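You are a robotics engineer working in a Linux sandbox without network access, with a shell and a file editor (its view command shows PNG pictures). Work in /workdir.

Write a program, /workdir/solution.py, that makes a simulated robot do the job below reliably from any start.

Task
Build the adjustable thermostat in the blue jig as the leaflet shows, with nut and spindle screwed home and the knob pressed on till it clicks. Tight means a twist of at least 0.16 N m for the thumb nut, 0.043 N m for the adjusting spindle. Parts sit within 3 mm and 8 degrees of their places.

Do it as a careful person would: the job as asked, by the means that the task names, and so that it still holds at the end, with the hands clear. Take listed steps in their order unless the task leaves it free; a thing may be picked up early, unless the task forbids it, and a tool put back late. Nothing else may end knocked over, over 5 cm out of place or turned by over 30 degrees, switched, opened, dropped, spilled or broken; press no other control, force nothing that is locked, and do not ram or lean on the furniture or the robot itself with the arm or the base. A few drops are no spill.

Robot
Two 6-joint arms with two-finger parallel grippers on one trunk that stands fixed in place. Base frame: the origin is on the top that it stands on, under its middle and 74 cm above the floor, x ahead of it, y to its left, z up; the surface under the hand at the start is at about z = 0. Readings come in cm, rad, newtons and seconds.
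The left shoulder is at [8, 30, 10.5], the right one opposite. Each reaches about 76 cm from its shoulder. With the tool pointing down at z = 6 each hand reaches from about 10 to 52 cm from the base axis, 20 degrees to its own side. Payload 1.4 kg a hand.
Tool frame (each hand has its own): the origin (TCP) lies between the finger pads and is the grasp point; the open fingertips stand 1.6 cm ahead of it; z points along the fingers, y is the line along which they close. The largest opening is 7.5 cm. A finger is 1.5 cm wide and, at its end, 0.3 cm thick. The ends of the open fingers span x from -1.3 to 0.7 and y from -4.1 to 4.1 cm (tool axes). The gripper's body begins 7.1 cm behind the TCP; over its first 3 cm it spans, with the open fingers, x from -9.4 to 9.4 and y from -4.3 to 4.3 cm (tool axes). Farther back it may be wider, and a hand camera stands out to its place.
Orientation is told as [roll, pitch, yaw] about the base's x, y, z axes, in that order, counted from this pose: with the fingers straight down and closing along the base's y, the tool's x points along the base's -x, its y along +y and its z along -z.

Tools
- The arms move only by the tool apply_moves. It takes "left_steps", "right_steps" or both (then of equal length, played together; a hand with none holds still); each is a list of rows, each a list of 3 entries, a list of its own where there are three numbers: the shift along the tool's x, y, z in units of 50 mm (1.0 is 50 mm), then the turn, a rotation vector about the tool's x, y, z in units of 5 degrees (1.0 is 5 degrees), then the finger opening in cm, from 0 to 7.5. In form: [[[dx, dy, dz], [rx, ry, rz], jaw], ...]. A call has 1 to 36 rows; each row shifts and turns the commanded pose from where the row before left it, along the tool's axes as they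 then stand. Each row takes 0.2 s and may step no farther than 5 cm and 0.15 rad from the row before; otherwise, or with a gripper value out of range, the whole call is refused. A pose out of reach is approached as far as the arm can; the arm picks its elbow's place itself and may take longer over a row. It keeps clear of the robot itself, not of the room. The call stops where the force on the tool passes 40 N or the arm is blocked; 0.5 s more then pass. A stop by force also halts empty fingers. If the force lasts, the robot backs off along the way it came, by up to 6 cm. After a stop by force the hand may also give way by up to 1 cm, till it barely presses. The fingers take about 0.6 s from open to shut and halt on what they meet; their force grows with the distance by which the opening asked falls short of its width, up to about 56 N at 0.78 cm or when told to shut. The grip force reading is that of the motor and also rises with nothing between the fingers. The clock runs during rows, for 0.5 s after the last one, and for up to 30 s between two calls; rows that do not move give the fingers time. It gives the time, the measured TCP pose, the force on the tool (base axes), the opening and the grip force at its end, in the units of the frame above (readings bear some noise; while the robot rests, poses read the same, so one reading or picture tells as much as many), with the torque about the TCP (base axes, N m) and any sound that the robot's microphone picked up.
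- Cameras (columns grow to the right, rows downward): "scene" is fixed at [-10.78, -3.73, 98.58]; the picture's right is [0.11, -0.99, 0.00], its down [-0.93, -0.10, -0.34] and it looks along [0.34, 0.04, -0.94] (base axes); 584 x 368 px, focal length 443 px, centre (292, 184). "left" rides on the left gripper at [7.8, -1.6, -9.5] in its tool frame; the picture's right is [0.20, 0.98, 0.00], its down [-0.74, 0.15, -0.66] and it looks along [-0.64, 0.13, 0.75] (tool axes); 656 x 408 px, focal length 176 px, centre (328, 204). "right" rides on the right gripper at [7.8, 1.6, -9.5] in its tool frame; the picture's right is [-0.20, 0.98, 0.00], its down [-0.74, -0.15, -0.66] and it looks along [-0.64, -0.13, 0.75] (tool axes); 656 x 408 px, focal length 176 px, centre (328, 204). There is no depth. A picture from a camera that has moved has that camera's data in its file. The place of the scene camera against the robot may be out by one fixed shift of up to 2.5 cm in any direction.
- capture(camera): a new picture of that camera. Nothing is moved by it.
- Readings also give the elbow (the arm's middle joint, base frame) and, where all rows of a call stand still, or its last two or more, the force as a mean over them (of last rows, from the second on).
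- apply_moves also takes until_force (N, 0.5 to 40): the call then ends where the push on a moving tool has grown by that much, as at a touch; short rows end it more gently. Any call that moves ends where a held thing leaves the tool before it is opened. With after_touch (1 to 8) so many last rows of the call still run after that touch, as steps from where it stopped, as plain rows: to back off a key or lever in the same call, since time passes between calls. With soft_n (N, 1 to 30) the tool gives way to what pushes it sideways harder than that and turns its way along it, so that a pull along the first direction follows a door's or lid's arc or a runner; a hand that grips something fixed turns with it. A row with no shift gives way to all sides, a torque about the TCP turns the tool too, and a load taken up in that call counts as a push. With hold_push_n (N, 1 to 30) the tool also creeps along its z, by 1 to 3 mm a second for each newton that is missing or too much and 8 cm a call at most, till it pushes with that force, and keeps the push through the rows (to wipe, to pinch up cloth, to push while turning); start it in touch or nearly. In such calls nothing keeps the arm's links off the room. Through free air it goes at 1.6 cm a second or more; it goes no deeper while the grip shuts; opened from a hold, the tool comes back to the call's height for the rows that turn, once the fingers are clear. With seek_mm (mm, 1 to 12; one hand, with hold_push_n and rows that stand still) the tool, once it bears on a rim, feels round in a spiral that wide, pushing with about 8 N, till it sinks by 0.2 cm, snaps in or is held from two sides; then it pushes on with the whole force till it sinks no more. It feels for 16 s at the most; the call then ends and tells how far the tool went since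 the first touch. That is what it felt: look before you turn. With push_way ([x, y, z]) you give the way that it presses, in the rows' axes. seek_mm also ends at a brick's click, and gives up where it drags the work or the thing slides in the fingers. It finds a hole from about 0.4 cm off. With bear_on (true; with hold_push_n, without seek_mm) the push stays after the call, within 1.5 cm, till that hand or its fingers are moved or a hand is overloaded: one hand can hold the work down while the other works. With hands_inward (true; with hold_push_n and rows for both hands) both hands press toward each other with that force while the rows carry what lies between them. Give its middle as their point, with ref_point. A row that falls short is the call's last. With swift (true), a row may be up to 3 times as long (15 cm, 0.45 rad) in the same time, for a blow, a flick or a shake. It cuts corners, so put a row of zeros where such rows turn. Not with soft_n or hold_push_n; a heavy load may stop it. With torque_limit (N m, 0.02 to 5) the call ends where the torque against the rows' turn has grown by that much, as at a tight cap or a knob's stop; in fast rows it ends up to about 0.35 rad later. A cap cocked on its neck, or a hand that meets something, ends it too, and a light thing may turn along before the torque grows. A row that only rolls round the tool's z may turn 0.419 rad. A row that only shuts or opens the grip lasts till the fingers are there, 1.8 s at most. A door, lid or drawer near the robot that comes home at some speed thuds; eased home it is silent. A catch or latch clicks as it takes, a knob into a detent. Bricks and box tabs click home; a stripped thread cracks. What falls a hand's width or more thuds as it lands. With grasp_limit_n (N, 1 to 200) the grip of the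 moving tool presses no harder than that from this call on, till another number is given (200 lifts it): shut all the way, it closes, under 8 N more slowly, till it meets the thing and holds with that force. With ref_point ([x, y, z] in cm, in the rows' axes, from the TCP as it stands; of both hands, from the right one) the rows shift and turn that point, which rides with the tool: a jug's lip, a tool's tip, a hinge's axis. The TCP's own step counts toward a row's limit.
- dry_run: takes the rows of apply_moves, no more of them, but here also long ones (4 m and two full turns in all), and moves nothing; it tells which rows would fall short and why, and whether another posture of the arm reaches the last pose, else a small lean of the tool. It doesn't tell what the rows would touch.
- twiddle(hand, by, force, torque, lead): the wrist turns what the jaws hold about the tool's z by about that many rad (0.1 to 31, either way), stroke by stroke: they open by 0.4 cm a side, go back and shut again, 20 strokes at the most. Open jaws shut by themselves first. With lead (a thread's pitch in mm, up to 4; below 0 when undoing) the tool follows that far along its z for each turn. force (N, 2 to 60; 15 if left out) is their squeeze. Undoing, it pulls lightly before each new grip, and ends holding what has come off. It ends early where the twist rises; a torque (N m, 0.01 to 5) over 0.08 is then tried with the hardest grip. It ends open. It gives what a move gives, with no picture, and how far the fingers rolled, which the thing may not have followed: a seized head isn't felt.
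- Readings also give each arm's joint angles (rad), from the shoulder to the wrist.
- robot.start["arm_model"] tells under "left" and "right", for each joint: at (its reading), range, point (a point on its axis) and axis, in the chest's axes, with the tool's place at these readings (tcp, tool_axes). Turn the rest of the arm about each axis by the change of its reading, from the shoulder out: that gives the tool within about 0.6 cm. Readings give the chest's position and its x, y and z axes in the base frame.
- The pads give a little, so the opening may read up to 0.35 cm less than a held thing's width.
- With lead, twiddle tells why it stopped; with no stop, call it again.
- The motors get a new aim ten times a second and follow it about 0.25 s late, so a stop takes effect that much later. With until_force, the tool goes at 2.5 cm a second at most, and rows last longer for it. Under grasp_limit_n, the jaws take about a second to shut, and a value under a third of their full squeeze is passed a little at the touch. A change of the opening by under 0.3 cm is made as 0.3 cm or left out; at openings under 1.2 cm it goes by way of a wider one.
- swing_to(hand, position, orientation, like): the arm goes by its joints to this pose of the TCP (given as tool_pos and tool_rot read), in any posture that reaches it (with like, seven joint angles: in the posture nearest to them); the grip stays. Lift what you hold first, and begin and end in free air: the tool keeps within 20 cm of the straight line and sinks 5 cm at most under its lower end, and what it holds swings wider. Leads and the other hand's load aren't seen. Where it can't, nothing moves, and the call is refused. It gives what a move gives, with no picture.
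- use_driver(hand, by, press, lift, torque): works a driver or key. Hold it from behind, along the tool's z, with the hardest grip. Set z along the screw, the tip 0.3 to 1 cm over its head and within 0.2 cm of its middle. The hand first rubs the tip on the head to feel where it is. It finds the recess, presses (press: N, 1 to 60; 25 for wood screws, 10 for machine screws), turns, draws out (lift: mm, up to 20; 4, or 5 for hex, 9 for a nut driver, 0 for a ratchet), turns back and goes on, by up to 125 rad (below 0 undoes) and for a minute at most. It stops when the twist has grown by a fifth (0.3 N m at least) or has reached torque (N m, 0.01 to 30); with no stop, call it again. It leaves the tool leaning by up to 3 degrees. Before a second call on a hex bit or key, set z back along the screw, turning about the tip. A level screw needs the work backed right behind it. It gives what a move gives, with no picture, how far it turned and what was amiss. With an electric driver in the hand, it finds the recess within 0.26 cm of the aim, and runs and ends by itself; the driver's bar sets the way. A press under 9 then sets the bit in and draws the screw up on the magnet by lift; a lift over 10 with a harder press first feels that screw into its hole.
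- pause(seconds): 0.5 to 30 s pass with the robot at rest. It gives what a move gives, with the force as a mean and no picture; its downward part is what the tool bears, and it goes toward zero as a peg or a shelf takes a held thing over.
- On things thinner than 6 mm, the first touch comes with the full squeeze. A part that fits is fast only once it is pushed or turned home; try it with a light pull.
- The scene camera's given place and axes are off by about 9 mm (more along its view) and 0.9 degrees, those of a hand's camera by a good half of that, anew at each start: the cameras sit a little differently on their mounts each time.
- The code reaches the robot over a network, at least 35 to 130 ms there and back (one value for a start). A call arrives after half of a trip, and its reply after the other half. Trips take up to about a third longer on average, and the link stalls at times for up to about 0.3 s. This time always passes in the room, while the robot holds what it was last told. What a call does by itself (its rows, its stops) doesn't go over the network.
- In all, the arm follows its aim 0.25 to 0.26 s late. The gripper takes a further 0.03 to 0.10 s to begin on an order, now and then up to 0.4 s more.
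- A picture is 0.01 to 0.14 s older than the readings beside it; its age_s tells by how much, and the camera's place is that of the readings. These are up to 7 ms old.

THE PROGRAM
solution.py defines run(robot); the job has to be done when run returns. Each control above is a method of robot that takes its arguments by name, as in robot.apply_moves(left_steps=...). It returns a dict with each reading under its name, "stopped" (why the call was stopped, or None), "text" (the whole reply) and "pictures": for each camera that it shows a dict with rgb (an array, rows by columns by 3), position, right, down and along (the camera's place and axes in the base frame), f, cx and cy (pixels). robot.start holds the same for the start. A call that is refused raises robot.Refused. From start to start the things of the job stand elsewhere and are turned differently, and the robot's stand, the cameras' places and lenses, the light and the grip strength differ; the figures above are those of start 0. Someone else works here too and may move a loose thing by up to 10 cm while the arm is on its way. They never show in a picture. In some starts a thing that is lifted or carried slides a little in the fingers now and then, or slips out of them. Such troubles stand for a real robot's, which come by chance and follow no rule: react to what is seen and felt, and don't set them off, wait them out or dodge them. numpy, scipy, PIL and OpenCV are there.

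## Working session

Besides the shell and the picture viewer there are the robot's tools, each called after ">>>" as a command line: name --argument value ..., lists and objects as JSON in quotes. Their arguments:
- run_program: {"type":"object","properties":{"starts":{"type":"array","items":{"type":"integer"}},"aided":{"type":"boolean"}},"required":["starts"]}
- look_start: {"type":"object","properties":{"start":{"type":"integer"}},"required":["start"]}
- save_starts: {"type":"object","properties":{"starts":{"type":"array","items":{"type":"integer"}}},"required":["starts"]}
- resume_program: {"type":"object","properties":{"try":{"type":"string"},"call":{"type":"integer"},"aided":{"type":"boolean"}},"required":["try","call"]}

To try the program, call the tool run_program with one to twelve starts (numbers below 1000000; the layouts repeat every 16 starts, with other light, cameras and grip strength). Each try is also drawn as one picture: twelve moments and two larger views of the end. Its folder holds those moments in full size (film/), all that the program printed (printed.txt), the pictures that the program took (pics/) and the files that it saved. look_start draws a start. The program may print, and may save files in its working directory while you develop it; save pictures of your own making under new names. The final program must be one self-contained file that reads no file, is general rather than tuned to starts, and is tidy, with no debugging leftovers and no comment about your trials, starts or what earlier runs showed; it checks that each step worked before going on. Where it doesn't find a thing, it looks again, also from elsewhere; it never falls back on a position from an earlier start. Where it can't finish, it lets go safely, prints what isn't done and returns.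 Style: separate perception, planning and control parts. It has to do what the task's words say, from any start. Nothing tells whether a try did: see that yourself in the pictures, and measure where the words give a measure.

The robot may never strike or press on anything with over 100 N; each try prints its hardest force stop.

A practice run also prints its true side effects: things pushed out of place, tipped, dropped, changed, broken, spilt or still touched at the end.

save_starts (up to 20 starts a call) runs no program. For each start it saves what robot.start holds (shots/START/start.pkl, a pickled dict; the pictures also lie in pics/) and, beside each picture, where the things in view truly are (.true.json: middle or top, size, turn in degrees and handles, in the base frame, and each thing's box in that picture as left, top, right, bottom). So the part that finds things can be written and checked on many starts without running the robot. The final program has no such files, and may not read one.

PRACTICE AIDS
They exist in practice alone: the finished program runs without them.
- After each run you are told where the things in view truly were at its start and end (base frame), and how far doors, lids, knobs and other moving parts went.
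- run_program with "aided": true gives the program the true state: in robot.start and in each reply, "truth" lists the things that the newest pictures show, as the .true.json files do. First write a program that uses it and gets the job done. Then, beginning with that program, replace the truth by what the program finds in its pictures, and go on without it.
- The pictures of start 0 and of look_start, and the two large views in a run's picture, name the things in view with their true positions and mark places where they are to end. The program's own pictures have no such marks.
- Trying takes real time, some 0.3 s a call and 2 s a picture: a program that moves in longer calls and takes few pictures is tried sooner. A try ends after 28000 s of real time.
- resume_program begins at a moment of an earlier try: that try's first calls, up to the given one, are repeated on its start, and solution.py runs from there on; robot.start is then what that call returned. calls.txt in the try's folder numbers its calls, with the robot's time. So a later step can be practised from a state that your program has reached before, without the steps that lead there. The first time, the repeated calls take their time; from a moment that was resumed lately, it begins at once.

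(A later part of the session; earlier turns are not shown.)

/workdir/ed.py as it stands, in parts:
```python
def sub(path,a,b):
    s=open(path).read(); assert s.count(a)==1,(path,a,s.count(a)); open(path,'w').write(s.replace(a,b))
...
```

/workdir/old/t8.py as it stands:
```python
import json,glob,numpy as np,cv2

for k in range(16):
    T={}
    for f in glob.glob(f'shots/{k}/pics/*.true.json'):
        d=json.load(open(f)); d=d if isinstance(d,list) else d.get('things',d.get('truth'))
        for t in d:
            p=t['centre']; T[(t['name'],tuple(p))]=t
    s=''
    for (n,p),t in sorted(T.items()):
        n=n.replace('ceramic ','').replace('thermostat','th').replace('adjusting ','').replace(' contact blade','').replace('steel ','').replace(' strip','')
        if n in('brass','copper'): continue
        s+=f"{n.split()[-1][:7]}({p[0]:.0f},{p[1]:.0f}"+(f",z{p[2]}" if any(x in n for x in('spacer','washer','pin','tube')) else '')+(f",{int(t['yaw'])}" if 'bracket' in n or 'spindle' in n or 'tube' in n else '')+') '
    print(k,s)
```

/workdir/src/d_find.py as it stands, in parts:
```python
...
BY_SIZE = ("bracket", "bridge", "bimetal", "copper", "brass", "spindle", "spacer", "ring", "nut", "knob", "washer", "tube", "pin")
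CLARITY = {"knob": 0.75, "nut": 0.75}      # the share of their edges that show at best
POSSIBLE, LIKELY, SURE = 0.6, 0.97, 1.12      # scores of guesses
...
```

```bash
cd /workdir && sed -n 1,240p src/i_job.py
```

```text
from h_plan import *
# =============================================================================
# Planning: the job, step by step
# =============================================================================

# Each part goes over or into the mouth of a guide.  Heights count from the bracket's foot: that of the
# part's seat, that at which it is let go, and that at which it is clear of everything.
Step = collections.namedtuple("Step", "name guide mouth seat release clear")
STUD, SLEEVE, SHAFT = (STUD_X, 0, STUD_TOP), (0, 0, 2.08), (0, 0, 4.68)
STEPS = (Step("bracket", "jig", (0, 0, 2.19), 0.0, 0.0, 0.3),
         Step("bimetal", "bracket", STUD, 0.5, 0.9, 4.2),
         Step("pin", "bimetal", (CUP_X, 0, CUP_TOP), 0.65, 0.75, 2.8),
         Step("tube", "bracket", STUD, 0.62, 1.4, 4.2),
         Step("spacer", "tube", SLEEVE, 0.62, 1.5, 4.2),
         Step("copper", "tube", SLEEVE, 1.24, 1.6, 4.2),
         Step("spacer", "tube", SLEEVE, 1.36, 1.85, 4.2),
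         Step("brass", "tube", SLEEVE, 1.98, 2.28, 4.2),
         Step("spacer", "tube", SLEEVE, 2.1, 2.28, 4.2),
         Step("bridge", "bracket", STUD, 2.75, 2.9, 4.2),
         Step("washer", "bracket", STUD, 2.94, 3.4, 4.2),
         Step("nut", "bracket", STUD, 3.58, 3.7, 4.2),
         Step("spindle", "bridge", (BUSH_X, 0, BUSH_TOP), 3.0, 3.05, 4.3),
         Step("ring", "spindle", SHAFT, 5.45, 6.05, 7.2),
         Step("knob", "spindle", SHAFT, 5.87, 6.7, 7.2))

# A thread's pitch, the height of its part when home, that of the fingertips over the part's foot, the grip,
# and the twist in N m to be read.  The grip slips before the thread can strip.
Thread = collections.namedtuple("Thread", "pitch home bite grip twist")
THREADS = {"nut": Thread(0.08, 3.1, 0.5, 40.0, 0.25), "spindle": Thread(0.1, 2.48, 2.22, 26.0, 0.08)}
HOLD_DOWN = 6.0      # keeps the bracket in its pocket against the twist

OVERVIEWS = np.array([(0.45, -0.44, 1.33, 1.39, np.pi / 2, 1.72), (0.18, -0.37, 1.89, 1.42, np.pi / 2, 0.63),
                      (0.14, -0.53, 1.92, 1.39, np.pi / 2, -1.0), (-0.5, -0.44, 1.5, 1.39, np.pi / 2, 0.0)])
GRIP_FORCE = 20.0
ROUGH = np.array([0.12, 0.12, 0.15, 0.03, 0.03, 0.03])
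GRIPPING = np.array([0.06, 0.03, 0.05, 0.015, 0.025, 0.025])


class Failure(Exception):
    """The job cannot be finished."""


class Job:
    def __init__(self, robot):
        self.scene = Scene(robot)
        self.rig, self.belief, self.planner = self.scene.rig, self.scene.belief, Planner(self.scene)
        self.stack = []

    # ---- getting about ----

    def go(self, arm, posture):
        for margin in ROUTE_MARGIN * np.array([1.0, 1.0, 0.6, 0.3]):
            route = self.planner.route(arm, posture, margin=margin)
            with contextlib.suppress(Balk):
                if route:
                    return arm.glide(route)
        raise Setback(f"there is no clear way for the {arm.side} arm")

    def park(self, *arms):
        for arm in sorted(arms, key=lambda arm: -arm.hand.place[2]):
            if np.abs(arm.q - PARKED).max() > 0.1:
                self.go(arm, PARKED)

    def go_over(self, arm, hand, heights):
        """Takes the hand to the first of these heights over the pose that is in easy reach."""
        postures, margins = arm.posture(np.array([raised(hand, height) for height in heights]))
        self.go(arm, postures[np.argmax(np.minimum(margins, 0.06))])

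    def go_and_see(self, arm, sights, distances, elevations, **wishes):
        """Takes the arm's camera to where it sees these points, if it can."""
        for _ in range(2):
            route = self.planner.viewpoint(arm, sights, distances, elevations, **wishes)
            with contextlib.suppress(Balk):
                if route:
                    arm.glide(route)
                    return True
        return False

    def rise(self, arm, height):
        """Lifts the hand straight up, at first in fine steps."""
        start = arm.hand.world
        for lift in (0.35, 0.8):
            arm.settle(arm.hand, raised(start, lift), np.array([0.06, 0.06, 0.2, 0.03, 0.03, 0.03]), 2)
        postures, margins = arm.posture(np.array([raised(start, lift) for lift in np.linspace(0.8, height, 6)]))
        arm.glide([arm.q + postures[max(0, (margins > 0.04).sum() - 1)] - postures[0]], pace=1.0)

    def servo(self, arm, frame, goal, tolerance, watchers, tries=4):
        """Moves and looks in turn till the frame is seen to be at the goal."""
        for _ in range(tries):
            arm.settle(frame, goal(), tolerance)
            self.scene.look(*watchers)
            if (np.abs(miss_of(frame, goal())) < 1.4 * tolerance).all():
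                return True
        return False

    # ---- getting to know the table ----

    def set_up(self):
        for arm in self.rig.arms:
            arm.relax()
            arm.glide([arm.q - 0.35 * np.eye(6)[1], PARKED])
            for gap in (MAX_GAP, 3.0, 0.0):
                arm.open(gap)
                self.scene.fit_fingers(arm)
        views = []
        for swing, least_match in ((0.0, 0.8), (-0.2, 0.72), (0.15, 0.64), (-0.1, 0.56)):
            for arm in self.rig.arms:
                for posture in OVERVIEWS:
                    arm.glide([posture + swing * np.eye(6)[0]])
                    views.append(self.scene.keep_view(arm))
                arm.glide([PARKED])
            if self.scene.find_scenery(views, least_match):
                return
        raise Setback("the jig, the board and the rack are not to be seen")

    def open_table(self):
        """The cells in which a part may lie within reach."""
        feet = [arm.foot for arm in self.rig.arms]
        in_reach = np.any([around(foot.place, 54.0) for foot in feet], axis=0)
        standing = footprint([*feet, self.scene.trunk]) | grown(footprint(self.scene.leaflets), 1.5)
        return in_reach & (CELLS[..., 0] > -3) & (CELLS[..., 0] < FAR_EDGE) & ~standing

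    def survey(self, area, sharpness, distances, elevations):
        """Takes stills till they show the area with so many pixels to the cm, as far as the arms get."""
        stills, points, lacking = [], at_level(CELLS, 1.0), area.copy()
        (left, right), across, few = self.rig.arms, CELLS[..., 1], min(10 / CELL ** 2, 0.2 * area.sum())
        for arm, share in ((left, across > -4), (right, across < 12), (left, across > -12)):
            while (lacking & share).any():
                crowd = cv2.GaussianBlur(np.float32(lacking & share), (0, 0), 5 / CELL) * (lacking & share)
                middle = CELLS[np.unravel_index(crowd.argmax(), crowd.shape)]
                sights = points[lacking & around(middle, 12.0)]
                if len(sights) <= few:
                    break
                share = share & ~around(middle, 6.0)
                self.park(self.rig.other(arm))
                if self.go_and_see(arm, sights[::len(sights) // 40 + 1], distances, elevations):
                    stills.append(self.scene.still(arm))
                    lacking &= stills[-1].sample(points)[1] < sharpness
        return stills

    def find_parts(self, names, area, attitudes, least_score):
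        """Looks for these parts in the area, and more closely where it is in doubt."""
        self.park(*self.rig.arms)
        known = self.scene.to_strangers
        self.scene.to_strangers = known * ~area
        try:
            stills = self.survey(area, 6.0, (18, 27), (0.9, 1.4))
        finally:
            self.scene.to_strangers = known
        for tries_left in (2, 1, 0):
            results = [(name, *self.scene.identify(stills, name, attitudes(name), area, least_score))
                       for name in sorted(names, key=BY_SIZE.index)]
            if not self.stack and len(names) > 1:
                self.scene.note_strangers(stills)
            doubtful = [result for result in results if result[2] and tries_left]
            for name, _, doubts in doubtful:
                for where in doubts:
                    stills += self.survey(around(carry(where, SHAPES[name].middle), 2.0), 8.0, (13, 18), (0.75, 1.15))
            names = [name for name, _, _ in doubtful]
            for part in filter(None, (part for _, part, _ in doubtful)):
                self.scene.parts.remove(part)

    def take_stock(self):
        area = self.open_table() & around(self.scene.fixtures["jig"].place - (0, 8, 0), 40.0)
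        self.find_parts([step.name for step in STEPS], area, lambda name: ["lying" if name == "spindle" else "upright"], LIKELY)

    def loose(self, name):
        return next((part for part in self.scene.parts if part.name == name and part not in self.stack), None)

    def search(self, name, last_seen):
        """Finds a part that has gone astray: first where it was last, then all over the table."""
        count = len(self.scene.parts)
        for radius, least_score in ((13.0, LIKELY + 0.1), (100.0, LIKELY)):
            self.find_parts([name], self.open_table() & around(last_seen, radius), attitudes_of, least_score)
            if len(self.scene.parts) > count:
                return self.scene.parts[-1]
        raise Setback(f"the {name} is nowhere to be seen")

    # ---- places in the thermostat ----

    def guide(self, step):
        return next(thing for thing in (self.scene.fixtures["jig"], *self.stack) if thing.name == step.guide)

    @property
    def foot(self):
        """The pose of the bracket, or of its place in the jig."""
        return self.stack[0].world if self.stack else self.scene.fixtures["jig"].world @ pose(JIG_FLOOR * UP)

    def mouth(self, step):
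        """Where the guide's mouth is, in the bracket's axes."""
        return carry(inverse(self.foot) @ self.guide(step).world, step.mouth)

    def on_guide(self, step, height, aligned=False):
        """The pose of the step's part at this height; `aligned` turns it like the square tube."""
        yaw = wrap(yaw_of(inverse(self.foot) @ self.guide(step).world), np.pi / 2) if step.guide == "tube" else 0.0
        return self.foot @ pose((*self.mouth(step)[:2], height), yaw * aligned)

    def height_of(self, part):
        return carry(inverse(self.foot), part.place)[2]

    # ---- handling ----

    def pick(self, part, way):
        arm, tip = way.arm, Frame(pose(TIP * UP), way.arm.hand)
        arm.open(way.width + SPARE_GAP)
        self.go_over(arm, part.world @ way.hold, (4.0, 3.0, 2.0))
        self.belief.widen(part, spread((0.1, 0.1, 0), 0), np.eye(3))
        if self.scene.shown(self.scene.look(arm), part) < 0.45:
            raise Setback(f"the {part.name} is not where it was")
        for height, tolerance in ((1.6, ROUGH), (0.7, ROUGH * [1, 0.5, 1, 1, 1, 1]), (0.0, GRIPPING)):
            self.servo(arm, tip, lambda: raised(part.world @ way.hold @ tip.local, height), tolerance, [arm], 3)
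        arm.shut(GRIP_FORCE)
        if abs(arm.gap - way.width + 0.1) > 0.3:
            raise Setback(f"the fingers missed the {part.name}")
        self.take(arm, part, way.hold)
        self.scene.look(arm)
        self.rise(arm, 3.0)

    def take(self, arm, part, hold):
        """Notes that the part is in the hand, which has squared it up between the pads."""
        twist = twist_between(hold, inverse(part.world) @ arm.hand.world) * [1, 0, 1, 1, 1, 0]
        part.parent, part.local, arm.load = arm.hand, inverse(hold @ pose(twist[:3], twist[3:])), part
        self.belief.reset(part, spread((0.08, 0.02, 0.06), (0.03, 0.03, 0.015)), arm.hand.world[:3, :3])

    def check_load(self, arm, watchers):
        """Measures anew how the load sits in the fingers."""
        self.belief.widen(arm.load, spread((0.1, 0.01, 0.1), (0.02, 0.05, 0.01)), arm.hand.world[:3, :3])
        if self.scene.shown(self.scene.look(*watchers), arm.load) < 0.3 or arm.gap < 0.1:
            raise Setback(f"the {arm.load.name} is not in the fingers as it was")

    def set_down(self, arm, goal):
        """Lays the load on the table."""
        part = arm.load
        self.go_over(arm, goal @ inverse(part.local), (3.0, 2.0))
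        self.check_load(arm, [arm])
        for height in (0.8, 0.05):
            self.servo(arm, part, lambda: raised(goal, height), ROUGH * [2, 2, 0.6, 1.5, 1.5, 3], [arm], 2)
        self.let_go(arm, raised(part.world, goal[2, 3] - part.place[2]), 0.15)
        self.rise(arm, 3.0 + part.shape.box[1, 2] / 2)
        self.scene.look(arm)
```

```bash
cd /workdir && sed -n 241,470p src/i_job.py; cat harness.py; cat sol_noscrew.py; cat ed.py
```

```text
    def let_go(self, arm, where, doubt, parent=None):
        arm.open(arm.gap + 0.7)
        self.scene.rest(arm.load, where, doubt, doubt, parent)
        self.belief.widen(arm.load, spread((0, 0, 0.05), (0.02, 0.02, 0)))
        arm.load = None

    def watch(self, arm, sights, hands):
        """Brings the other hand's camera to where it sees these points from the side, while the arm works."""
        other, along = self.rig.other(arm), unit((arm.camera.place - sights.mean(0)) * [1, 1, 0])
        watching = self.go_and_see(other, sights, (10, 22), (0.15, 0.9), company=hands,
                                   merit=lambda towards: -0.8 * (towards @ along) ** 2 - 0.4 * towards[:, 2])
        return [arm, other] if watching else [arm]

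    def loosen(self, part):
        """Allows for what a touch may have shifted."""
        self.belief.widen(part, spread(0.02, 0.01))
        for thing in self.stack:
            play = 0.03 if thing.name == "tube" else 0.005
            self.belief.widen(thing, spread((0.015, 0.015, 0.004), (0.006, 0.004, play * (thing.name not in ROUND))))

    def thread_on(self, arm, step, spin):
        """Brings the load over the guide and down along it; gives the arms that watch."""
        part, entry = arm.load, self.mouth(step)[2]

        def goal(height, aligned=True):
            return self.on_guide(step, height, aligned) @ spin

        def hand_at(height):
            return goal(height) @ inverse(part.local)
        self.go_over(arm, hand_at(step.clear), (2.5, 1.8, 1.2))
        rim = carry(self.on_guide(step, entry), [(0.5 * np.cos(a), 0.5 * np.sin(a), z) for a in QUARTERS for z in (-0.3, 0.3)])
        sights = np.vstack([rim, carry(goal(entry + 0.2), part.shape.edges[::len(part.shape.edges) // 12, :3])])
        watchers = self.watch(arm, sights, [hand_at(entry + 0.2), hand_at(step.release)])
        self.check_load(arm, watchers)
        yaw = 0.1 if part.name in ROUND else {"bracket": 0.007, "bridge": 0.012}.get(part.name, 0.025)
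        fine, loose = np.array([0.025, 0.025, 0.08, 0.03, 0.03, yaw]), np.array([0.06, 0.06, 0.1, 0.04, 0.04, 1.5 * yaw])
        for height in np.arange(step.clear + 0.4, entry + 0.5, -0.9):
            self.servo(arm, part, lambda: goal(height), loose, watchers, 2)
        rest = entry - 0.3 - step.release
        heights = np.linspace(entry - 0.3, step.release, int(rest / 0.9 + 1.8)) if rest > 0.15 else [step.release]
        for _ in range(4):
            self.servo(arm, part, lambda: goal(entry + 0.18), fine, watchers, 6)
            for height in heights:
                tolerance = np.r_[fine[:2] * (1.4 if height > entry - 0.5 else 2.4), loose[2:]]
                arm.settle(part, goal(height, height > step.release), tolerance, 4)
                self.loosen(part)
                self.scene.look(*watchers)
                if self.height_of(part) > max(height + 0.2, entry - 0.12):
                    break
            else:
                return watchers
            self.check_load(arm, watchers)
        raise Setback(f"the {part.name} does not go onto the {step.guide}")

    def press_home(self, arm, step, spin, watchers):
        """Pushes the load on, harder and harder; tells whether it has clicked."""
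        part, sounds = arm.load, self.rig.sounds
        sounds.clear()
        arm.shut(200.0)
        for force in [*range(4, 37, 3)] * 2:
            hand = self.on_guide(step, max(self.height_of(part), step.seat + 0.1) - 0.05) @ spin @ inverse(part.local)
            with contextlib.suppress(Setback):
                arm.push(part.place, force, arm.posture(hand)[0])
            self.loosen(part)
            self.scene.look(*watchers)
            if any("snap" in sound or "click" in sound for sound in sounds):
                arm.relax()
                return True
        arm.relax()
        return False

    def wind(self, arm, thread, commands, idle, stride):
        """Turns the grip along the commands, till the twist has twice been well over the idle readings."""
        taut, row = 0, 1
        while row < len(commands) and taut < 2:
            rows = commands[row:row + stride]
            twist, row = arm.trace(rows), row + stride
            rise = twist - np.median(idle) if idle else 0.0
            taut = taut + 1 if rise > thread.twist else 0
            if rise > 0.5 * thread.twist:
                stride = 1
            else:
                idle.append(twist)
        return taut == 2

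    def screw_home(self, part, step):
        thread, width = THREADS[part.name], CONTACTS[part.name][0][3]

        def hand(lift=0.0):
            return self.on_guide(step, self.height_of(part) + thread.bite + TIP + lift) @ pose(rotation=TOOL_DOWN)
        arm, turns = self.planner.stroke(hand())
        tip, top, idle = Frame(pose(TIP * UP), arm.hand), part.shape.box[1, 2] - thread.bite, []
        self.park(self.rig.other(arm))
        arm.open(width + 1.2)
        self.go_over(arm, hand() @ turns[0], top + np.array([2.0, 1.5, 1.0]))
        for lift in np.arange(top + 0.5, 0.5, -1.0):
            self.servo(arm, tip, lambda: hand(lift) @ turns[0] @ tip.local, ROUGH, [arm], 2)
        for _ in range(20):
            self.servo(arm, tip, lambda: hand() @ turns[0] @ tip.local, GRIPPING * [1, 1.3, 2, 1.7, 1, 4], [arm])
            to_go = self.height_of(part) - thread.home
            arm.shut(thread.grip)
            sinks = np.linspace(0, 0.6 * thread.pitch, len(turns))
            postures = arm.posture(np.array([hand(-sink) @ turned for sink, turned in zip(sinks, turns)]))[0]
            commands = arm.led(postures) + arm.yielding(postures, part.place, HOLD_DOWN)
            tight = self.wind(arm, thread, commands, idle, 2 if to_go < 0.16 else 4 if to_go < 0.3 else 8)
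            arm.trace([arm.q - SAG])
            arm.open(width + 1.2)
            self.scene.rest(part, self.on_guide(step, thread.home + max(to_go - 0.4 * thread.pitch, -0.05)), 0.03, 0, self.stack[0])
            self.belief.widen(part, spread((0, 0, 0.1), (0.02, 0.02, 0)))
            self.loosen(part)
            self.scene.look(arm)
            if tight and self.height_of(part) < thread.home + 0.2:
                self.rise(arm, top + 1.5)
                return True
            row = np.abs(postures[:, 5] - arm.q[5]).argmin()
            arm.trace(arm.led(arm.posture(hand(0.1) @ turns[max(row, 1)::-1])[0]))
            arm.relax()
            self.scene.look(arm)
        raise Setback(f"the {part.name} does not come tight")

    # ---- the steps ----

    def check_seat(self, part, watchers):
        """Makes sure that the part sits where it has been put, if need be from other sides."""
        arm, sights = watchers[-1], carry(part.world, part.shape.edges[::len(part.shape.edges) // 20, :3])
        for _ in range(3):
            fit = self.scene.look(*watchers)
            if fit.seen(part) >= 10 and self.scene.shown(fit, part) > 0.6:
                return fit
            self.park(self.rig.other(arm))
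            side, watchers = unit((arm.camera.place - part.middle) * [1, 1, 0]), [arm]
            self.go_and_see(arm, sights, (9, 16), (0.4, 1.0), merit=lambda towards: -0.8 * (towards @ side) ** 2)
        raise Setback(f"the {part.name} is not on its seat")

    def fit_part(self, part, step):
        """Takes the part to its seat, by way of the table if one grip will not do."""
        goal, rise = self.on_guide(step, step.release), max(step.clear, STUD_TOP) + 1.0 - step.release
        self.park(*self.rig.arms)
        way = self.planner.transfer(part, part.world, goal, rise)
        if not way:
            way = self.planner.relay(part, goal, rise)
            if not way:
                raise Setback(f"no grip takes the {part.name} to its seat")
            self.pick(part, way)
            self.set_down(way.arm, way.goal)
            return
        arm, spin = way.arm, inverse(goal) @ way.goal
        self.pick(part, way)
        watchers = self.thread_on(arm, step, spin)
        loose = step.name == "knob" and not self.press_home(arm, step, spin, watchers)
        self.let_go(arm, self.on_guide(step, step.seat) @ spin, 0.04, self.stack[0] if self.stack else self.scene.fixtures["jig"])
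        with contextlib.suppress(Setback):
            self.rise(arm, rise + 0.5)
        if loose:
            raise Failure("the knob does not click")
        fit = self.check_seat(part, watchers)
        self.stack.append(part)
        return fit

    def free_hands(self):
        """Lays down what a hand still holds, and lifts the hands clear of the work."""
        for arm in self.rig.arms:
            with contextlib.suppress(Setback):
                if arm.load and arm.gap > 0.15:
                    self.rise(arm, 4.5)
                    spot = next(self.planner.free_spots(arm.load, "upright", arm.load.place))
                    self.set_down(arm, pose((*spot[:2, 3], 0), yaw_of(arm.load.world)))
            if arm.load:
                self.scene.rest(arm.load, arm.load.world, 1.0, 0.5)
            with contextlib.suppress(Setback):
                if arm.load or not arm.jaw:
                    arm.load = None
                    arm.open(arm.gap + 0.7)
                if arm.hand.place[2] < 12:
                    self.rise(arm, 4.5)

    def persist(self, what, action):
        """Repeats an action till it works, freeing the hands after each setback."""
        for _ in range(6):
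            try:
                if action():
                    return
            except Setback as setback:
                print(f"Trying again to {what}: {setback}.")
                self.free_hands()
        raise Failure(f"it was not possible to {what}")

    def carry_out(self, step):
        last_seen = self.foot[:3, 3]

        def fit():
            nonlocal last_seen
            part = self.loose(step.name) or self.search(step.name, last_seen)
            try:
                return self.fit_part(part, step)
            except Setback:
                self.free_hands()
                last_seen = part.place
                self.scene.parts.remove(part)
                raise
        self.persist(f"fit the {step.name}", fit)
        if step.name in THREADS:
            self.persist(f"screw the {step.name} home", lambda: self.screw_home(self.stack[-1], step))

    def withdraw(self):
        self.free_hands()
        for arm in self.rig.arms * 2:
            with contextlib.suppress(Setback):
                self.park(arm)


def run(robot):
    job, steps = Job(robot), list(STEPS)
    try:
        job.set_up()
        job.take_stock()
        while steps:
            job.carry_out(steps[0])
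            steps.pop(0)
        print("The thermostat is built.")
    except (Setback, Failure) as reason:
        print(f"Stopped, as {reason}. Not done: {', '.join(step.name for step in steps)}.")
    job.withdraw()
"""Development only: logging, overlays, checkpoints."""
import sys,os,pickle,time,json,glob,traceback
sys.path[:0]=['/workdir/src','/workdir']
import i_job
from i_job import *
np.set_printoptions(precision=2,suppress=True,linewidth=200)
T0=time.time()
class Proxy:
    def __init__(s,robot,calls=0): s.__dict__.update(robot=robot,calls=calls,start=robot.start,Refused=robot.Refused,truth={},last=robot.start); s.note(robot.start)
    def note(s,r):
        tr=r.get('truth') or []
        if isinstance(tr,dict): tr=tr.get('things',[])
        s.now=tr
        for t in tr:
            k=(t['name'],)+(tuple(np.round(t['centre'][:2])) if 'spacer' in t['name'] else ()); s.truth[k]=t
    def __getattr__(s,name):
        f=getattr(s.robot,name)
        def g(**k):
            s.calls+=1; r=f(**k); s.note(r)
            if 'time' in r: s.last=r
            if name not in('capture','dry_run'):
                if r.get('stopped') or any(w in r['text'].lower() for w in ('short','click','crack','thud','sound','hear')):
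                    log('TEXT',name,r.get('stopped'),[l for l in r['text'].split('\n') if l and not l.startswith(('left_','right_','chest','time'))],[k for k in r if k not in s.start and k!='truth'])
            return r
        return g
ROBOT=[None]; LOG=[None]
def log(*a,loud=False):
    if LOG[0] is None: LOG[0]=open('log.txt','w')
    r=ROBOT[0]; line=f"[{r.calls if r else 0} {time.time()-T0:.0f}s] "+' '.join(f'{x:.2f}' if isinstance(x,float) else str(x) for x in a)
    print(line,file=LOG[0],flush=True)
    if loud: print(line)
SH={**{k:v for k,v in SHAPES.items()},'f0':FINGERS[0],'f1':FINGERS[1]}; SHID={id(v):k for k,v in SH.items()}
class P(pickle.Pickler):
    def persistent_id(s,o):
        if isinstance(o,Proxy): return 'robot'
        if isinstance(o,Shape): return SHID.get(id(o))
class U(pickle.Unpickler):
    def persistent_load(s,k): return ROBOT[0] if k=='robot' else SH[k]
def save(name,o):
    with open(name,'wb') as f: P(f).dump(o)
def load(name):
    with open(name,'rb') as f: return U(f).load()
def overlay(c,focus=None,s=3,half=(75,60),dots=True):
    v=c.view; im=cv2.resize(v.rgb[:,:,::-1].astype('u1'),None,fx=s,fy=s,interpolation=cv2.INTER_CUBIC)
    if dots:
      for p,o,k,cl,u in zip(c.pixels,c.offsets,c.contrast,c.clear,c.usable):
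        if not u: continue
        col=(0,255,0) if (abs(o)<.8 and k>9) else (0,0,255)
        if not cl: col=(255,255,0) if col[1] else (255,0,255)
        cv2.circle(im,tuple(int(x) for x in ((p+.5)*s*16-8)),9,col,-1,cv2.LINE_AA,4)
    if focus is not None:
        x,y=np.clip(v.project(focus)[0],half,v.size-half).astype(int); im=im[(y-half[1])*s:(y+half[1])*s,(x-half[0])*s:(x+half[0])*s]
    return np.ascontiguousarray(im[::-1,::-1])
FOCUS=[None]; N=[0]
def safely(hook,*a,**k):
    try: hook(*a,**k)
    except Exception: log('HOOKERROR',traceback.format_exc()[-300:])
def wrap_method(cls,name,after=None,before=None):
    f=getattr(cls,name)
    def g(self,*a,**k):
        if before: safely(before,self,*a,**k)
        t=time.time(); r=f(self,*a,**k)
        if after: safely(after,self,r,time.time()-t,*a,**k)
        return r
    setattr(cls,name,g)
def sig(b,f): return np.sqrt(np.diag(b.of(f)))*[10,10,10,1e3,1e3,1e3]
MM=np.array([10,10,10,1e3,1e3,1e3])
def V(t): return '['+' '.join(f'{x:.1f}' for x in t[:3])+'|'+' '.join(f'{x:.0f}' for x in t[3:])+']'
def after_fit(s,fit,dt,views,*a,**k):
    N[0]+=1; p=FOCUS[0] if FOCUS[0] in s.parts else None; os.makedirs('dbg',exist_ok=True)
    ims=[overlay(c,p.middle,4) if p else overlay(c,None,2) for c in fit.contours]
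    im=np.hstack(ims); cv2.putText(im,f'{N[0]} {p.name if p else ""}',(4,16),0,.6,(0,255,255),1); cv2.imwrite(f'dbg/{N[0]:04d}.jpg',im,[1,88])
    txt=' '.join(f'{b.name[:5]}={fit.match(b):.2f}/{fit.seen(b):.0f}' for b in ([p,s.fixtures['jig']] if p else list(s.fixtures.values())) if fit.seen(b))
    hands=' '.join(a.side[0]+V(fit.moved[a.hand]*MM) for a in s.rig.arms if a.hand in fit.moved)
    if p and p in [a.load for a in s.rig.arms]: txt+=' '+truth_miss(p,s)
    log(f'  look{N[0]}',txt,hands,*(['part',V(fit.moved[p]*MM),'sig',V(sig(s.belief,p))] if p in fit.moved else []))
def before_fit(s,views,*a,**k):
    once=CFG.pop('once',None)
    if CFG.get('keep') or once:
        os.makedirs('dbg',exist_ok=True)
        for v in views: v.__dict__.pop('tints',None)
        save(f'dbg/{N[0]+1:04d}{once or ""}.pkl',(s,views,FOCUS[0]))
CFG={}
def instrument():
    wrap_method(Scene,'fit',after_fit,before_fit)
    wrap_method(Scene,'fit_fingers',lambda s,r,dt,arm:log('fingers',arm.side,arm.gap,r,arm.camera.local[:3,3],sig(s.belief,arm.camera).round(1)))
    st={}
    wrap_method(Arm,'settle',lambda s,r,dt,frame,goal,tol,*a:log('  settle',r,ROBOT[0].calls-st['n'],V(st['m']),'->',V(miss_of(frame,goal)*MM)),lambda s,frame,goal,*a:st.update(n=ROBOT[0].calls,m=miss_of(frame,goal)*MM))
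    wrap_method(Arm,'shut',lambda s,r,dt,f:log('shut',s.gap,ROBOT[0].last[s.side+'_grasp_force']))
    wrap_method(Planner,'route',lambda s,r,dt,arm,goal,*a,**k:log('route',arm.side,len(r or ''),f'{dt:.1f}s',arm.hand_pose(goal)[:3,3].round(1)))
    wrap_method(Planner,'viewpoint',lambda s,r,dt,arm,target,*a,**k:log('viewpoint',arm.side,f'{dt:.1f}s',target.mean(0),None if r is None else (arm.hand_pose(r[-1])@arm.camera.local)[:3,3]-target.mean(0)))
    def tr(s,r,dt,part,start,*a,**k):
        log('transfer',part.name,start[:3,3],f'{dt:.1f}s',st.pop('asked',0),st.pop('no',0),*([None] if r is None else [r.merit,r.arm.side,'contact',carry(r.hold,[0,0,TIP]),'toolz',(start@r.hold)[:3,2],'toolx',(start@r.hold)[:3,0],(r.goal@r.hold)[:3,0]]))
    wrap_method(Planner,'transfer',tr)
    wrap_method(Arm,'objection',lambda s,r,dt,p:r and len(p)!=12 and log('objection',len(p),r[:230]))
    def pl(s,r,dt,step,**k):
        if not CFG.get('pulses'): return
        I=lambda v:' '.join(f'{x*1e3:5.1f}' for x in v); l=ROBOT[0].last
        log('      pulse',I(step),'|',I(s.q-st['q']),'| dz',I(s.dead_zone[(step>0).astype(int),np.arange(6)]/DEAD_ZONE/1e3),l[s.side+'_ft_force'])
    wrap_method(Arm,'_pulse',pl,lambda s,step:st.update(q=s.q.copy()))
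    wrap_method(Job,'pick',lambda s,r,dt,part,way:log('PICKED',part.name,way.arm.side,way.arm.gap,near_truth(part)),lambda s,part,*a,**k:FOCUS.__setitem__(0,part))
    wrap_method(Scene,'_refit',lambda s,r,dt,views,before,fit,sus,doubt,wit:log('REFIT',[f.name for f in sus],fit.match(*wit),'->',r.match(*wit),*[V(r.moved[f]*MM) for f in sus if f in r.moved]))
    def idn(s,r,dt,stills,name,*a):
        log('IDENT',name,len(stills),f'{dt:.1f}s',[f'{g.score:.2f}' for g in st['g'][:3]],len(r[1]),*([r[0].place,f'{np.degrees(yaw_of(r[0].world)):.0f}/{np.degrees(tilt_of(r[0].world)):.0f}',near_truth(r[0],True)] if r[0] else [None]))
    wrap_method(Scene,'identify',idn)
    import g_scene; gp=g_scene.guess_part
    def gp2(*a): st['g']=gp(*a); return st['g']
    g_scene.guess_part=gp2
    def fs(s,r,dt,views,*a):
        log('SCENERY',r,f'{dt:.1f}s',{n:f.place[:2] for n,f in s.fixtures.items()},[(l.place[:2],int(np.degrees(yaw_of(l.world)))) for l in s.leaflets])
    wrap_method(Scene,'find_scenery',fs,lambda s,views,*a:save('scenery.pkl',(s,views)))
    def ns(s,r,dt,stills):
        out=[]
        for x in stills:
            x=copy.copy(x); x.__dict__.pop('tints'); x.__dict__.pop('untold'); out.append(x)
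        save('stills.pkl',(s,out,ROBOT[0].truth))
    wrap_method(Scene,'note_strangers',ns)
    def fp(s,r,dt,part,step):
        if r: log('SEATED',part.name,f'match {r.match(part):.2f}/{r.seen(part):.0f}',V(twist_between(s.on_guide(step,step.seat),part.world)*MM),f'h {s.height_of(part):.2f} tilt {np.degrees(tilt_of(part.world)):.1f}',near_truth(part))
    wrap_method(Job,'fit_part',fp)
    wrap_method(Job,'wind',lambda s,r,dt,arm,th,c,idle,stride:log('WIND',r,stride,f'h {s.height_of(s.stack[-1]):.2f}',st.pop('tw'),near_truth(s.stack[-1])),lambda *a:st.update(tw=[]))
    wrap_method(Arm,'trace',lambda s,r,dt,c:st.get('tw',[]).append(r))
    wrap_method(Arm,'push',lambda s,r,dt,p,f,q:log('PUSH',f,ROBOT[0].last[s.side+'_ft_force'],s.load.place,near_truth(s.load)))
    def co(s,r,dt,step):
        log('DONE',step.name,near_truth(s.stack[-1]),near_truth(s.stack[0])); checkpoint(s,len(s.stack))
    wrap_method(Job,'carry_out',co)
    wrap_method(Job,'take_stock',lambda s,r,dt:checkpoint(s,0))
    def fh(s):
        if sys.exc_info()[1] and sys.exc_info()[1] is not st.get('exc'):
            st['exc']=sys.exc_info()[1]; log('RECOVER',sys.exc_info()[1],near_truth(FOCUS[0]) if FOCUS[0] else ''); checkpoint(s,f'r{ROBOT[0].calls}')
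    wrap_method(Job,'free_hands',None,fh)
    wrap_method(Job,'check_load',None,lambda *a:CFG.update(once='load'))
    wrap_method(Job,'check_seat',None,lambda *a:CFG.update(once='seat'))
    wrap_method(Arm,'may_take',lambda s,r,dt,q:st.update(asked=st.get('asked',0)+1,no=st.get('no',0)+(not r)))
def truth_miss(part,scene):
    ts=[t for t in ROBOT[0].now if NAMES.get(t['name'])==part.name]
    if not ts: return ''
    t=min(ts,key=lambda t:np.linalg.norm(part.middle-t['centre'])); d=t['centre']-part.middle
    return 'HELD[%.0f %.0f %.0f|%.0f/%.0f]'%(*d*10,t['tilt'],np.degrees(tilt_of(part.world)))
def near_truth(part,all=False):
    r=ROBOT[0]; ts=[t for t in (r.truth.values() if all else r.now) if NAMES.get(t['name'])==part.name]
    if not ts: return 'unseen'
    t=min(ts,key=lambda t:np.linalg.norm(part.middle-t['centre'])); return f"T{t['centre']} {t['yaw']:.0f}/{t['tilt']:.0f} z{t['foot_top_z']}"
NAMES={'thermostat bracket':'bracket','bimetal strip':'bimetal','ceramic push pin':'pin','ceramic spacer':'spacer','copper contact blade':'copper','brass contact blade':'brass','steel bridge':'bridge','washer':'washer','red stop ring':'ring','thumb nut':'nut','adjusting spindle':'spindle','black knob':'knob','square ceramic tube':'tube'}
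def truth_pose(t):
    n=NAMES[t['name']]; c=np.array(t['centre'],float); y=np.radians(t['yaw'])
    if n=='spindle' and t['tilt']>45: return pose([c[0],c[1],.9],y)@pose(rotation=[0,-np.pi/2,0])@pose([0,0,-2.34])
    return pose([c[0],c[1],1.4 if n=='brass' and t['foot_top_z'][0]>.5 else t['foot_top_z'][0]],y)@pose([-SHAPES[n].middle[0],0,0])
def start(robot,**cfg):
    CFG.update(cfg); instrument(); ROBOT[0]=Proxy(robot); return ROBOT[0]
def checkpoint(job,name):
    save(f'ck_{name}.pkl',(job,ROBOT[0].calls,ROBOT[0].truth)); log('CHECKPOINT',name,'call',ROBOT[0].calls)
def resume(path):
    job,ROBOT[0].__dict__['calls'],ROBOT[0].__dict__['truth']=load(path); return job
def add_truth_parts(job,truth):
    jig=job.scene.fixtures['jig']; p=jig.place
    true=np.array([27.5 if p[0]>25 else 22.5,np.round((p[1]-1)/5)*5+1,0]); fix=jig.world@inverse(pose(true,-np.pi/2))
    for t in truth.values():
        if t['name'] in NAMES:
            part=job.scene.add_part(NAMES[t['name']],fix@truth_pose(t))
    return fix
def tell(r,side):
    log('REPLY',{k.replace(side+'_',''):v for k,v in r.items() if (k.startswith(side) and 'elbow' not in k) or k in('stopped','time','sound')})
    log('TEXT',' / '.join(l for l in r['text'].split('\n') if not l.startswith(('left_','right_','chest','time')))[:900])
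def truths(job,*names):
    r=ROBOT[0]; log('TRUTH',[(NAMES[t['name']],t['centre'],t['yaw'],t['tilt'],t['foot_top_z']) for t in r.now if NAMES.get(t['name']) in names])
import sys; sys.path.insert(0,'/workdir')
from harness import *
def run(robot):
    robot=start(robot); job=Job(robot)
    try:
        job.set_up(); job.take_stock()
        THREADS.clear()
        for step in STEPS[:12]: job.carry_out(step)
    except Exception: log(traceback.format_exc()[-600:],loud=True)
    log('END',len(job.stack),loud=True)
    job.withdraw()
def sub(path,a,b):
    s=open(path).read(); assert s.count(a)==1,(path,a,s.count(a)); open(path,'w').write(s.replace(a,b))
def between(path,a,b,new):
    s=open(path).read(); i=s.index(a); j=s.index(b,i) if b else len(s); open(path,'w').write(s[:i]+new+s[j:])
A,B,C,D,E_,F,G,H,I=('src/'+n+'.py' for n in 'a_geometry b_models c_fit d_find e_kinematics f_arm g_scene h_plan i_job'.split())
```

```bash
cd /workdir && cat t19.py; cat t21.py; cat t28.py; cat mont.py; ls runs | tail -20; du -sh runs; df -h /workdir | tail -1
```

```text
import sys,glob,re
from harness import *
rnd=np.random.default_rng(0)
def poses_of(tw):
    p=np.tile(np.eye(4),(len(tw),1,1)); p[:,:3,:3]=Rotation.from_rotvec(tw[:,3:]).as_matrix(); p[:,:3,3]=tw[:,:3]; return p
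def scan(s,fit,part,centre,pivot,doubt):
    cs=[c for c in fit.contours if part in c.bodies]
    rel=inverse(pivot)@centre
    def score(tw): 
        P=pivot@poses_of(tw)@rel
        return sum(c.support(part,P) for c in cs)
    tw=rnd.normal(size=(4000,6))*doubt*rnd.choice([.15,.5,1.],(4000,1)); tw[0]=0
    sc=score(tw); fine=np.minimum(doubt,[.05,.05,.05,.02,.02,.02])
    for k,size in ((150,1.),(60,.6)):
        best=tw[np.argsort(-sc)[:k]]; tw=np.repeat(best,12,0)+rnd.normal(size=(k*12,6))*fine*size; tw[::12]=best; sc=score(tw).reshape(k,12)
        tw=tw.reshape(k,12,6)[np.arange(k),sc.argmax(1)]; sc=sc.max(1)
    out=[]; o=np.argsort(-sc); tw=tw[o]; sc=sc[o]; pts=part.shape.edges[::10,:3]
    P=pivot@poses_of(tw)@rel; W=carry_all(P,pts)
    for k in range(len(tw)):
        if len(out)<3 and all(np.linalg.norm(W[k]-W[j],axis=1).max()>.12 for j in out): out.append(k)
    return [(P[k],sc[k],tw[k]) for k in out]
for f in sorted(glob.glob(sys.argv[1])):
    s,views,part=load(f); n=int(f[-12:-8]); arm=[a for a in s.rig.arms if a.load][0]
    line=[l for l in open(f[:f.index('dbg')]+'log.txt') if f'look{n} ' in l][0]; m=re.search(r'=([\d.]+)/(\d+).*HELD\[.*\|(\S+)/(\S+)\]',line)
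    s.belief.widen(part,-spread((0.1, 0.01, 0.1), (0.02, 0.05, 0.01)), arm.hand.world[:3, :3]) if 0 else None
    s.belief.reset(part,spread(.02,.006))
    loc0=part.local.copy(); before=s.belief.snapshot(); fit=s._fit(views); t=time.time()
    txt=f'{f[10:17]} {n} {part.name[:5]} old {m.group(1) if m else 0} T{m.group(3) if m else 0}/{m.group(4) if m else 0} | tight {fit.match(part):.2f}/{fit.seen(part)} t{np.degrees(tilt_of(part.world)):.0f} '
    pivot=arm.hand.world@pose((.12,0,1.3)); m0=fit.match(part)
    s0=sum(c.support(part,part.world[None]) for c in fit.contours if part in c.bodies)[0]
    res=[]
    for P,sc,tw in scan(s,fit,part,arm.hand.world@loc0,pivot,np.array([.4,.02,.3,.06,.18,.03])):
        part.put(P,arm.hand); s.belief.reset(part,spread(.03,.012))
        f2=Fit(s.belief,[(v,[part]) for v in views],s.things+s.robot_solids,only=[part])
        res.append((f2.match(part),f2.seen(part),sc/max(s0,1e-3),np.degrees(tilt_of(part.world)),twist_between(pivot,part.world@inverse(inverse(pivot)@arm.hand.world@loc0))))
    b=max(res,key=lambda r:r[0])
    if b[0]>m0+.03 or (m and float(m.group(1))>m0+.03) or m0<.7: print(txt,f'| scan {b[0]:.2f}/{b[1]} x{b[2]:.2f} t{b[3]:.0f}',V(b[4]*MM),f'{time.time()-t:.1f}s',flush=True)
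import sys,glob
from harness import *
name,kind,sc,hw,hh,cols,mx=sys.argv[1],sys.argv[2],*map(int,sys.argv[3:8])
c_=[]
for f in sorted(glob.glob(f'runs/026*/dbg/*{kind}.pkl')):
    s,views,part=load(f)
    if part.name!=name: continue
    if kind=='load': s.belief.reset(part,spread(.05,.02))
    fit=s._fit(views); c=fit.contours[-1]
    c_.append((float(c.view.project(part.middle)[1]),f,c,part,fit.match(part)))
c_.sort(key=lambda r:r[0]); ims=[]
for d,f,c,part,m in c_[:mx]:
    print(f,round(d,1),round(m,2)); k=np.clip(d/8,.6,1.6); half=(int(hw/k),int(hh/k))
    ims+=[cv2.resize(overlay(c,part.middle,int(sc*k+1),half,dd),(2*hw*sc,2*hh*sc),interpolation=cv2.INTER_AREA) for dd in (False,True)]
ims+=[ims[0]*0]*(-len(ims)%cols)
cv2.imwrite('v/m.png',np.vstack([np.hstack(ims[k:k+cols]) for k in range(0,len(ims),cols)]))
import sys,glob
from harness import *
ims=[]
for f in sorted(glob.glob(f'runs/{sys.argv[1]}/dbg/*[dt].pkl'))[int(sys.argv[2]):int(sys.argv[3])]:
    s,views,part=load(f); fit=s._fit(views); c=fit.contours[-1] if sys.argv[4]=='w' else fit.contours[0]; br=[p for p in s.parts if p.name=='bracket'][0]
    im=overlay(c,carry(br.world,[.5,0,1.5]),3,(62,52),False); cv2.putText(im,f[-12:-4]+part.name,(4,16),0,.6,(0,255,255),1); ims.append(im)
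ims+=[ims[0]*0]*(-len(ims)%5)
cv2.imwrite('v/m.png',np.vstack([np.hstack(ims[k:k+5]) for k in range(0,len(ims),5)]))
import sys,cv2,numpy as np
run,cols,scale=sys.argv[1],int(sys.argv[2]),float(sys.argv[3])
ims=[cv2.imread(f'runs/{run}/dbg/{int(n):04d}.jpg') for n in sys.argv[4:]]
ims=[cv2.resize(i,None,fx=scale,fy=scale,interpolation=cv2.INTER_AREA) for i in ims]
h,w=max(i.shape[0] for i in ims),max(i.shape[1] for i in ims)
ims=[np.pad(i,((0,h-i.shape[0]),(0,w-i.shape[1]),(0,0))) for i in ims]+[np.zeros((h,w,3),'u1')]*(-len(ims)%cols)
cv2.imwrite('v/m.png',np.vstack([np.hstack(ims[k:k+cols]) for k in range(0,len(ims),cols)]))
022_start12
022_start14
022_start15
022_start3
022_start7
022_start9
023_start3
025_start9
026_start10
026_start11
026_start12
026_start13
026_start14
026_start2
026_start3
026_start4
026_start5
026_start6
026_start7
026_start8
4.4G	runs
/dev/vda        252G  6.3G   75G   8% /
```

```bash
cd /workdir && cat t8.py | head -50; echo ------; cat t9.py | head -40; echo -----; cat t12.py | head -40; ls shots | head -40
```

```text
from harness import *
s,views=load(sys.argv[1]+'/scenery.pkl'); views=views[:8]
fixtures = {name: Frame(np.eye(4), None, SHAPES[name], name) for name in LEVELS}
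for f in fixtures.values(): s.belief.reset(f, spread((2, 2, 1e-3), (1e-4, 1e-4, 0.05)))
before=s.belief.snapshot()
for it in range(4):
    found=find_fixtures([Still(v) for v in views]); print({k:v[:2,3] for k,v in found.items()})
    s.belief.covariance=before[0].copy()
    for n,w in found.items(): fixtures[n].put(w)
    fit=Fit(s.belief,[(v,list(fixtures.values())) for v in views])
    print({k:(f.place[:2],round(fit.match(f),2),fit.seen(f)) for k,f in fixtures.items()},[ (round(c.tally(list(fixtures.values()))[0]/max(1,c.tally(list(fixtures.values()))[1]),2)) for c in fit.contours])
ims=[overlay(c,None,1) for c in fit.contours]
cv2.imwrite('v/a.png',np.vstack([np.hstack(ims[i:i+2]) for i in range(0,8,2)]))
------
from harness import *
def stills_of(run):
    s,st,truth=load(run+'/stills.pkl')
    out=[]
    for x in st:
        v=View.__new__(View); v.__dict__.update({k:w for k,w in x.__dict__.items() if k not in('ranges',)})
        out.append(Still(v,[*s.fixtures.values(),*s.leaflets]))
    return s,out,truth
def truth_parts(s,truth):
    jig=s.fixtures['jig']; p=jig.place
    true=np.array([27.5 if p[0]>24.5 else 22.5,np.round((p[1]-1)/5)*5+1,0]); fix=jig.world@inverse(pose(true,-np.pi/2))
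    return [Frame(fix@truth_pose(t),None,SHAPES[NAMES[t['name']]],NAMES[t['name']]) for t in truth.values() if t['name'] in NAMES]
def crops(stills,part,n=6,k=4,half=40):
    pts=carry(part.world,part.shape.edges[::len(part.shape.edges)//16,:3])
    sh=np.array([np.percentile(x.sample(pts)[1],25) for x in stills]); ims=[]
    for i in np.argsort(-sh)[:n]:
        x=stills[i]; c=Contour(x,[part]); c.measure(1.5)
        ims.append(np.vstack([overlay(c,part.middle,k,(half,half),dots=d) for d in (False,True)])); cv2.putText(ims[-1],f'{i} {sh[i]:.1f}',(3,14),0,.5,(0,255,255),1)
    return np.hstack(ims)
if __name__=='__main__':
    s,stills,truth=stills_of(sys.argv[1]); name=sys.argv[2]
    part=next(p for p in truth_parts(s,truth) if p.name==name)
    cv2.imwrite('v/a.png',crops(stills,part,half=int(sys.argv[3]),k=int(sys.argv[4]),n=int(sys.argv[5])))
-----
from t9 import *
import g_scene
def one(run,names=None):
    s,stills,truth=stills_of(run); tp=truth_parts(s,truth); s.parts=[]
    job=Job.__new__(Job); job.scene=s; job.rig=s.rig
    area=job.open_table()&around(s.fixtures['jig'].place-(0,8,0),40.0); line=[]; extra=[]; t=time.time()
    for name in sorted([st.name for st in STEPS],key=BY_SIZE.index):
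        if names and name not in names:
            p=next(p for p in tp if p.name==name and not hasattr(p,'used')); p.used=1; s.parts.append(p); continue
        for x in stills: x.blot_out(s.parts)
        places=resting_places(area,list(s.fixtures.values()),SHAPES[name].radius<2)
        g=guess_part(stills,name,['lying' if name=='spindle' else 'upright'],places,s.things+s.leaflets)
        def ok(w): return any(p.name==name and np.linalg.norm(carry(w,p.shape.middle)-p.middle)<.9 and (name in ROUND+('tube',) and name!='spindle' or np.linalg.norm((carry(w,[1,0,1])-carry(p.world,[1,0,1]) if name!='spindle' else w[:3,3]-p.place))<1.3) for p in tp)
        tr=max([x.score for x in g if ok(x.where)],default=0); fa=max([x.score for x in g if not ok(x.where)],default=0)
        line.append(f"{name[:4]} {tr:.2f}/{fa:.2f}"+('!' if tr<fa+.1 or tr<1.05 else ''))
        for x in g:
            if not ok(x.where) and x.score>.95:
                m=carry(x.where,SHAPES[name].middle); p=min(tp,key=lambda p:np.linalg.norm(p.middle-m)); 
                if p.name!=name or name=='spindle' or np.linalg.norm(p.middle-m)>2: extra.append(f'{name} {x.score:.2f} at {m.round(1)} near {p.name} {np.linalg.norm(p.middle-m):.1f}'+(f' axis {x.where[:3,2]@p.world[:3,2]:.1f}' if name=='spindle' else '')); break
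        if g: s.parts.append(Frame(g[0].where,None,SHAPES[name],name))
    print(run[5:],f'{time.time()-t:.0f}s',' '.join(line) if not os.environ.get('X') else ' | '.join(extra),flush=True)
if __name__=='__main__':
    import multiprocessing as mp
    runs=[r for r in sorted(glob.glob('runs/'+sys.argv[1])) if os.path.exists(r+'/stills.pkl')]
    with mp.Pool(2) as p: p.starmap(one,[(r,sys.argv[2:]) for r in runs],1)
0
1
10
11
12
13
14
15
2
3
4
5
6
7
8
9
```

```bash
cd /workdir && cp -r src old/src_1330 && cat > /tmp/e1.py <<'EOF'
from ed import *
sub(D,'CLARITY = {"knob": 0.75, "nut": 0.75}','CLARITY = {"knob": 0.75, "nut": 0.88}')
sub(I,'for gap in (MAX_GAP, 3.0, 0.0):','for gap in (MAX_GAP, 4.0, 1.3):')
EOF
./py /tmp/e1.py 2>&1 || (cp /tmp/e1.py e_tmp.py && ./py e_tmp.py); cat py; time ./py t12.py '026*'
```

```text
#!/bin/bash
cd /workdir; PYTHONPATH=/workdir:$PYTHONPATH exec python3 "$@"
026_start12 17s brac 1.39/1.16 brid 1.37/1.14 bime 1.38/0.85 copp 1.29/1.00 bras 1.37/1.12 spin 1.30/1.01 spac 1.31/0.97 spac 1.28/0.97 spac 1.23/0.41 ring 1.11/0.94 nut 1.39/0.76 knob 1.41/0.91 wash 1.35/1.17 tube 1.22/0.41 pin 1.31/0.72
026_start11 21s brac 1.25/0.91 brid 1.27/1.07 bime 1.36/0.98 copp 1.23/0.96 bras 1.19/0.80 spin 1.22/0.89 spac 1.25/0.47 spac 1.21/0.48 spac 1.14/0.48 ring 1.14/0.57 nut 1.29/0.62 knob 1.41/0.95 wash 1.28/0.61 tube 1.30/0.75 pin 1.28/1.04
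026_start13 19s brac 1.25/1.04 brid 1.35/1.11 bime 1.33/0.82 copp 1.25/0.94 bras 1.40/1.18 spin 1.32/0.97 spac 1.36/0.94 spac 1.34/0.62 spac 1.31/0.62 ring 1.20/0.00 nut 1.38/0.62 knob 1.30/0.79 wash 1.40/0.67 tube 1.20/0.53 pin 1.29/0.64
026_start14 25s brac 1.15/0.90 brid 1.33/1.17 bime 1.39/0.98 copp 1.30/1.03 bras 1.38/1.15 spin 0.00/1.26! spac 1.27/0.75 spac 1.26/0.75 spac 1.26/0.75 ring 1.28/0.30 nut 1.30/0.75 knob 1.12/0.88 wash 1.29/0.49 tube 1.21/0.61 pin 1.28/0.83
026_start2 25s brac 1.28/1.00 brid 1.37/1.13 bime 1.37/1.04 copp 1.29/1.11 bras 1.39/1.12 spin 1.25/0.97 spac 1.32/0.41 spac 1.27/0.45 spac 1.24/0.36 ring 1.19/0.11 nut 1.32/0.64 knob 1.40/0.89 wash 1.11/0.69 tube 1.35/0.53 pin 1.30/0.77
026_start3 20s brac 1.30/1.00 brid 1.26/1.10 bime 1.31/0.82 copp 1.17/0.87 bras 1.21/1.02 spin 1.18/0.91 spac 1.27/0.70 spac 1.27/0.70 spac 1.23/0.70 ring 1.17/0.00 nut 1.30/0.80 knob 1.41/0.83 wash 1.28/0.47 tube 1.17/0.58 pin 1.17/0.86
026_start4 15s brac 1.38/1.18 brid 1.38/1.21 bime 1.37/1.04 copp 1.30/0.99 bras 1.41/1.21 spin 1.17/0.94 spac 1.35/1.04 spac 1.26/1.05 spac 1.23/0.47 ring 1.16/1.03 nut 1.41/0.82 knob 1.33/0.91 wash 1.39/0.65 tube 1.17/0.70 pin 1.22/0.79
026_start5 15s brac 1.26/1.01 brid 1.32/1.10 bime 1.34/0.85 copp 1.28/1.01 bras 1.39/1.18 spin 1.28/0.85 spac 1.36/0.00 spac 1.35/0.40 spac 1.28/0.40 ring 1.29/0.90 nut 1.28/0.79 knob 1.40/1.00 wash 1.36/0.59 tube 1.30/0.68 pin 1.21/0.50
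026_start6 19s brac 1.14/0.92 brid 1.39/1.14 bime 1.38/0.91 copp 1.28/1.00 bras 1.38/1.12 spin 1.19/0.98 spac 1.33/0.87 spac 1.24/0.31 spac 1.23/0.31 ring 1.11/0.63 nut 1.37/0.60 knob 1.29/0.95 wash 1.26/0.64 tube 1.26/0.62 pin 1.16/0.62
026_start7 24s brac 1.34/1.09 brid 1.34/1.05 bime 1.34/0.96 copp 1.22/0.95 bras 1.39/1.14 spin 1.11/0.85 spac 1.26/0.85 spac 1.25/0.30 spac 1.24/0.30 ring 1.24/0.00 nut 1.40/0.84 knob 1.39/0.88 wash 1.22/0.55 tube 1.21/0.45 pin 1.29/0.51
026_start8 20s brac 1.30/0.92 brid 1.35/1.11 bime 1.29/0.75 copp 1.15/0.89 bras 1.34/1.05 spin 1.33/1.12 spac 1.24/0.31 spac 1.23/0.36 spac 1.22/0.36 ring 1.22/0.74 nut 1.40/0.88 knob 1.41/0.73 wash 1.21/0.75 tube 1.31/0.63 pin 0.94/0.93!
real	2m7.120s
user	3m58.414s
sys	0m1.785s
```

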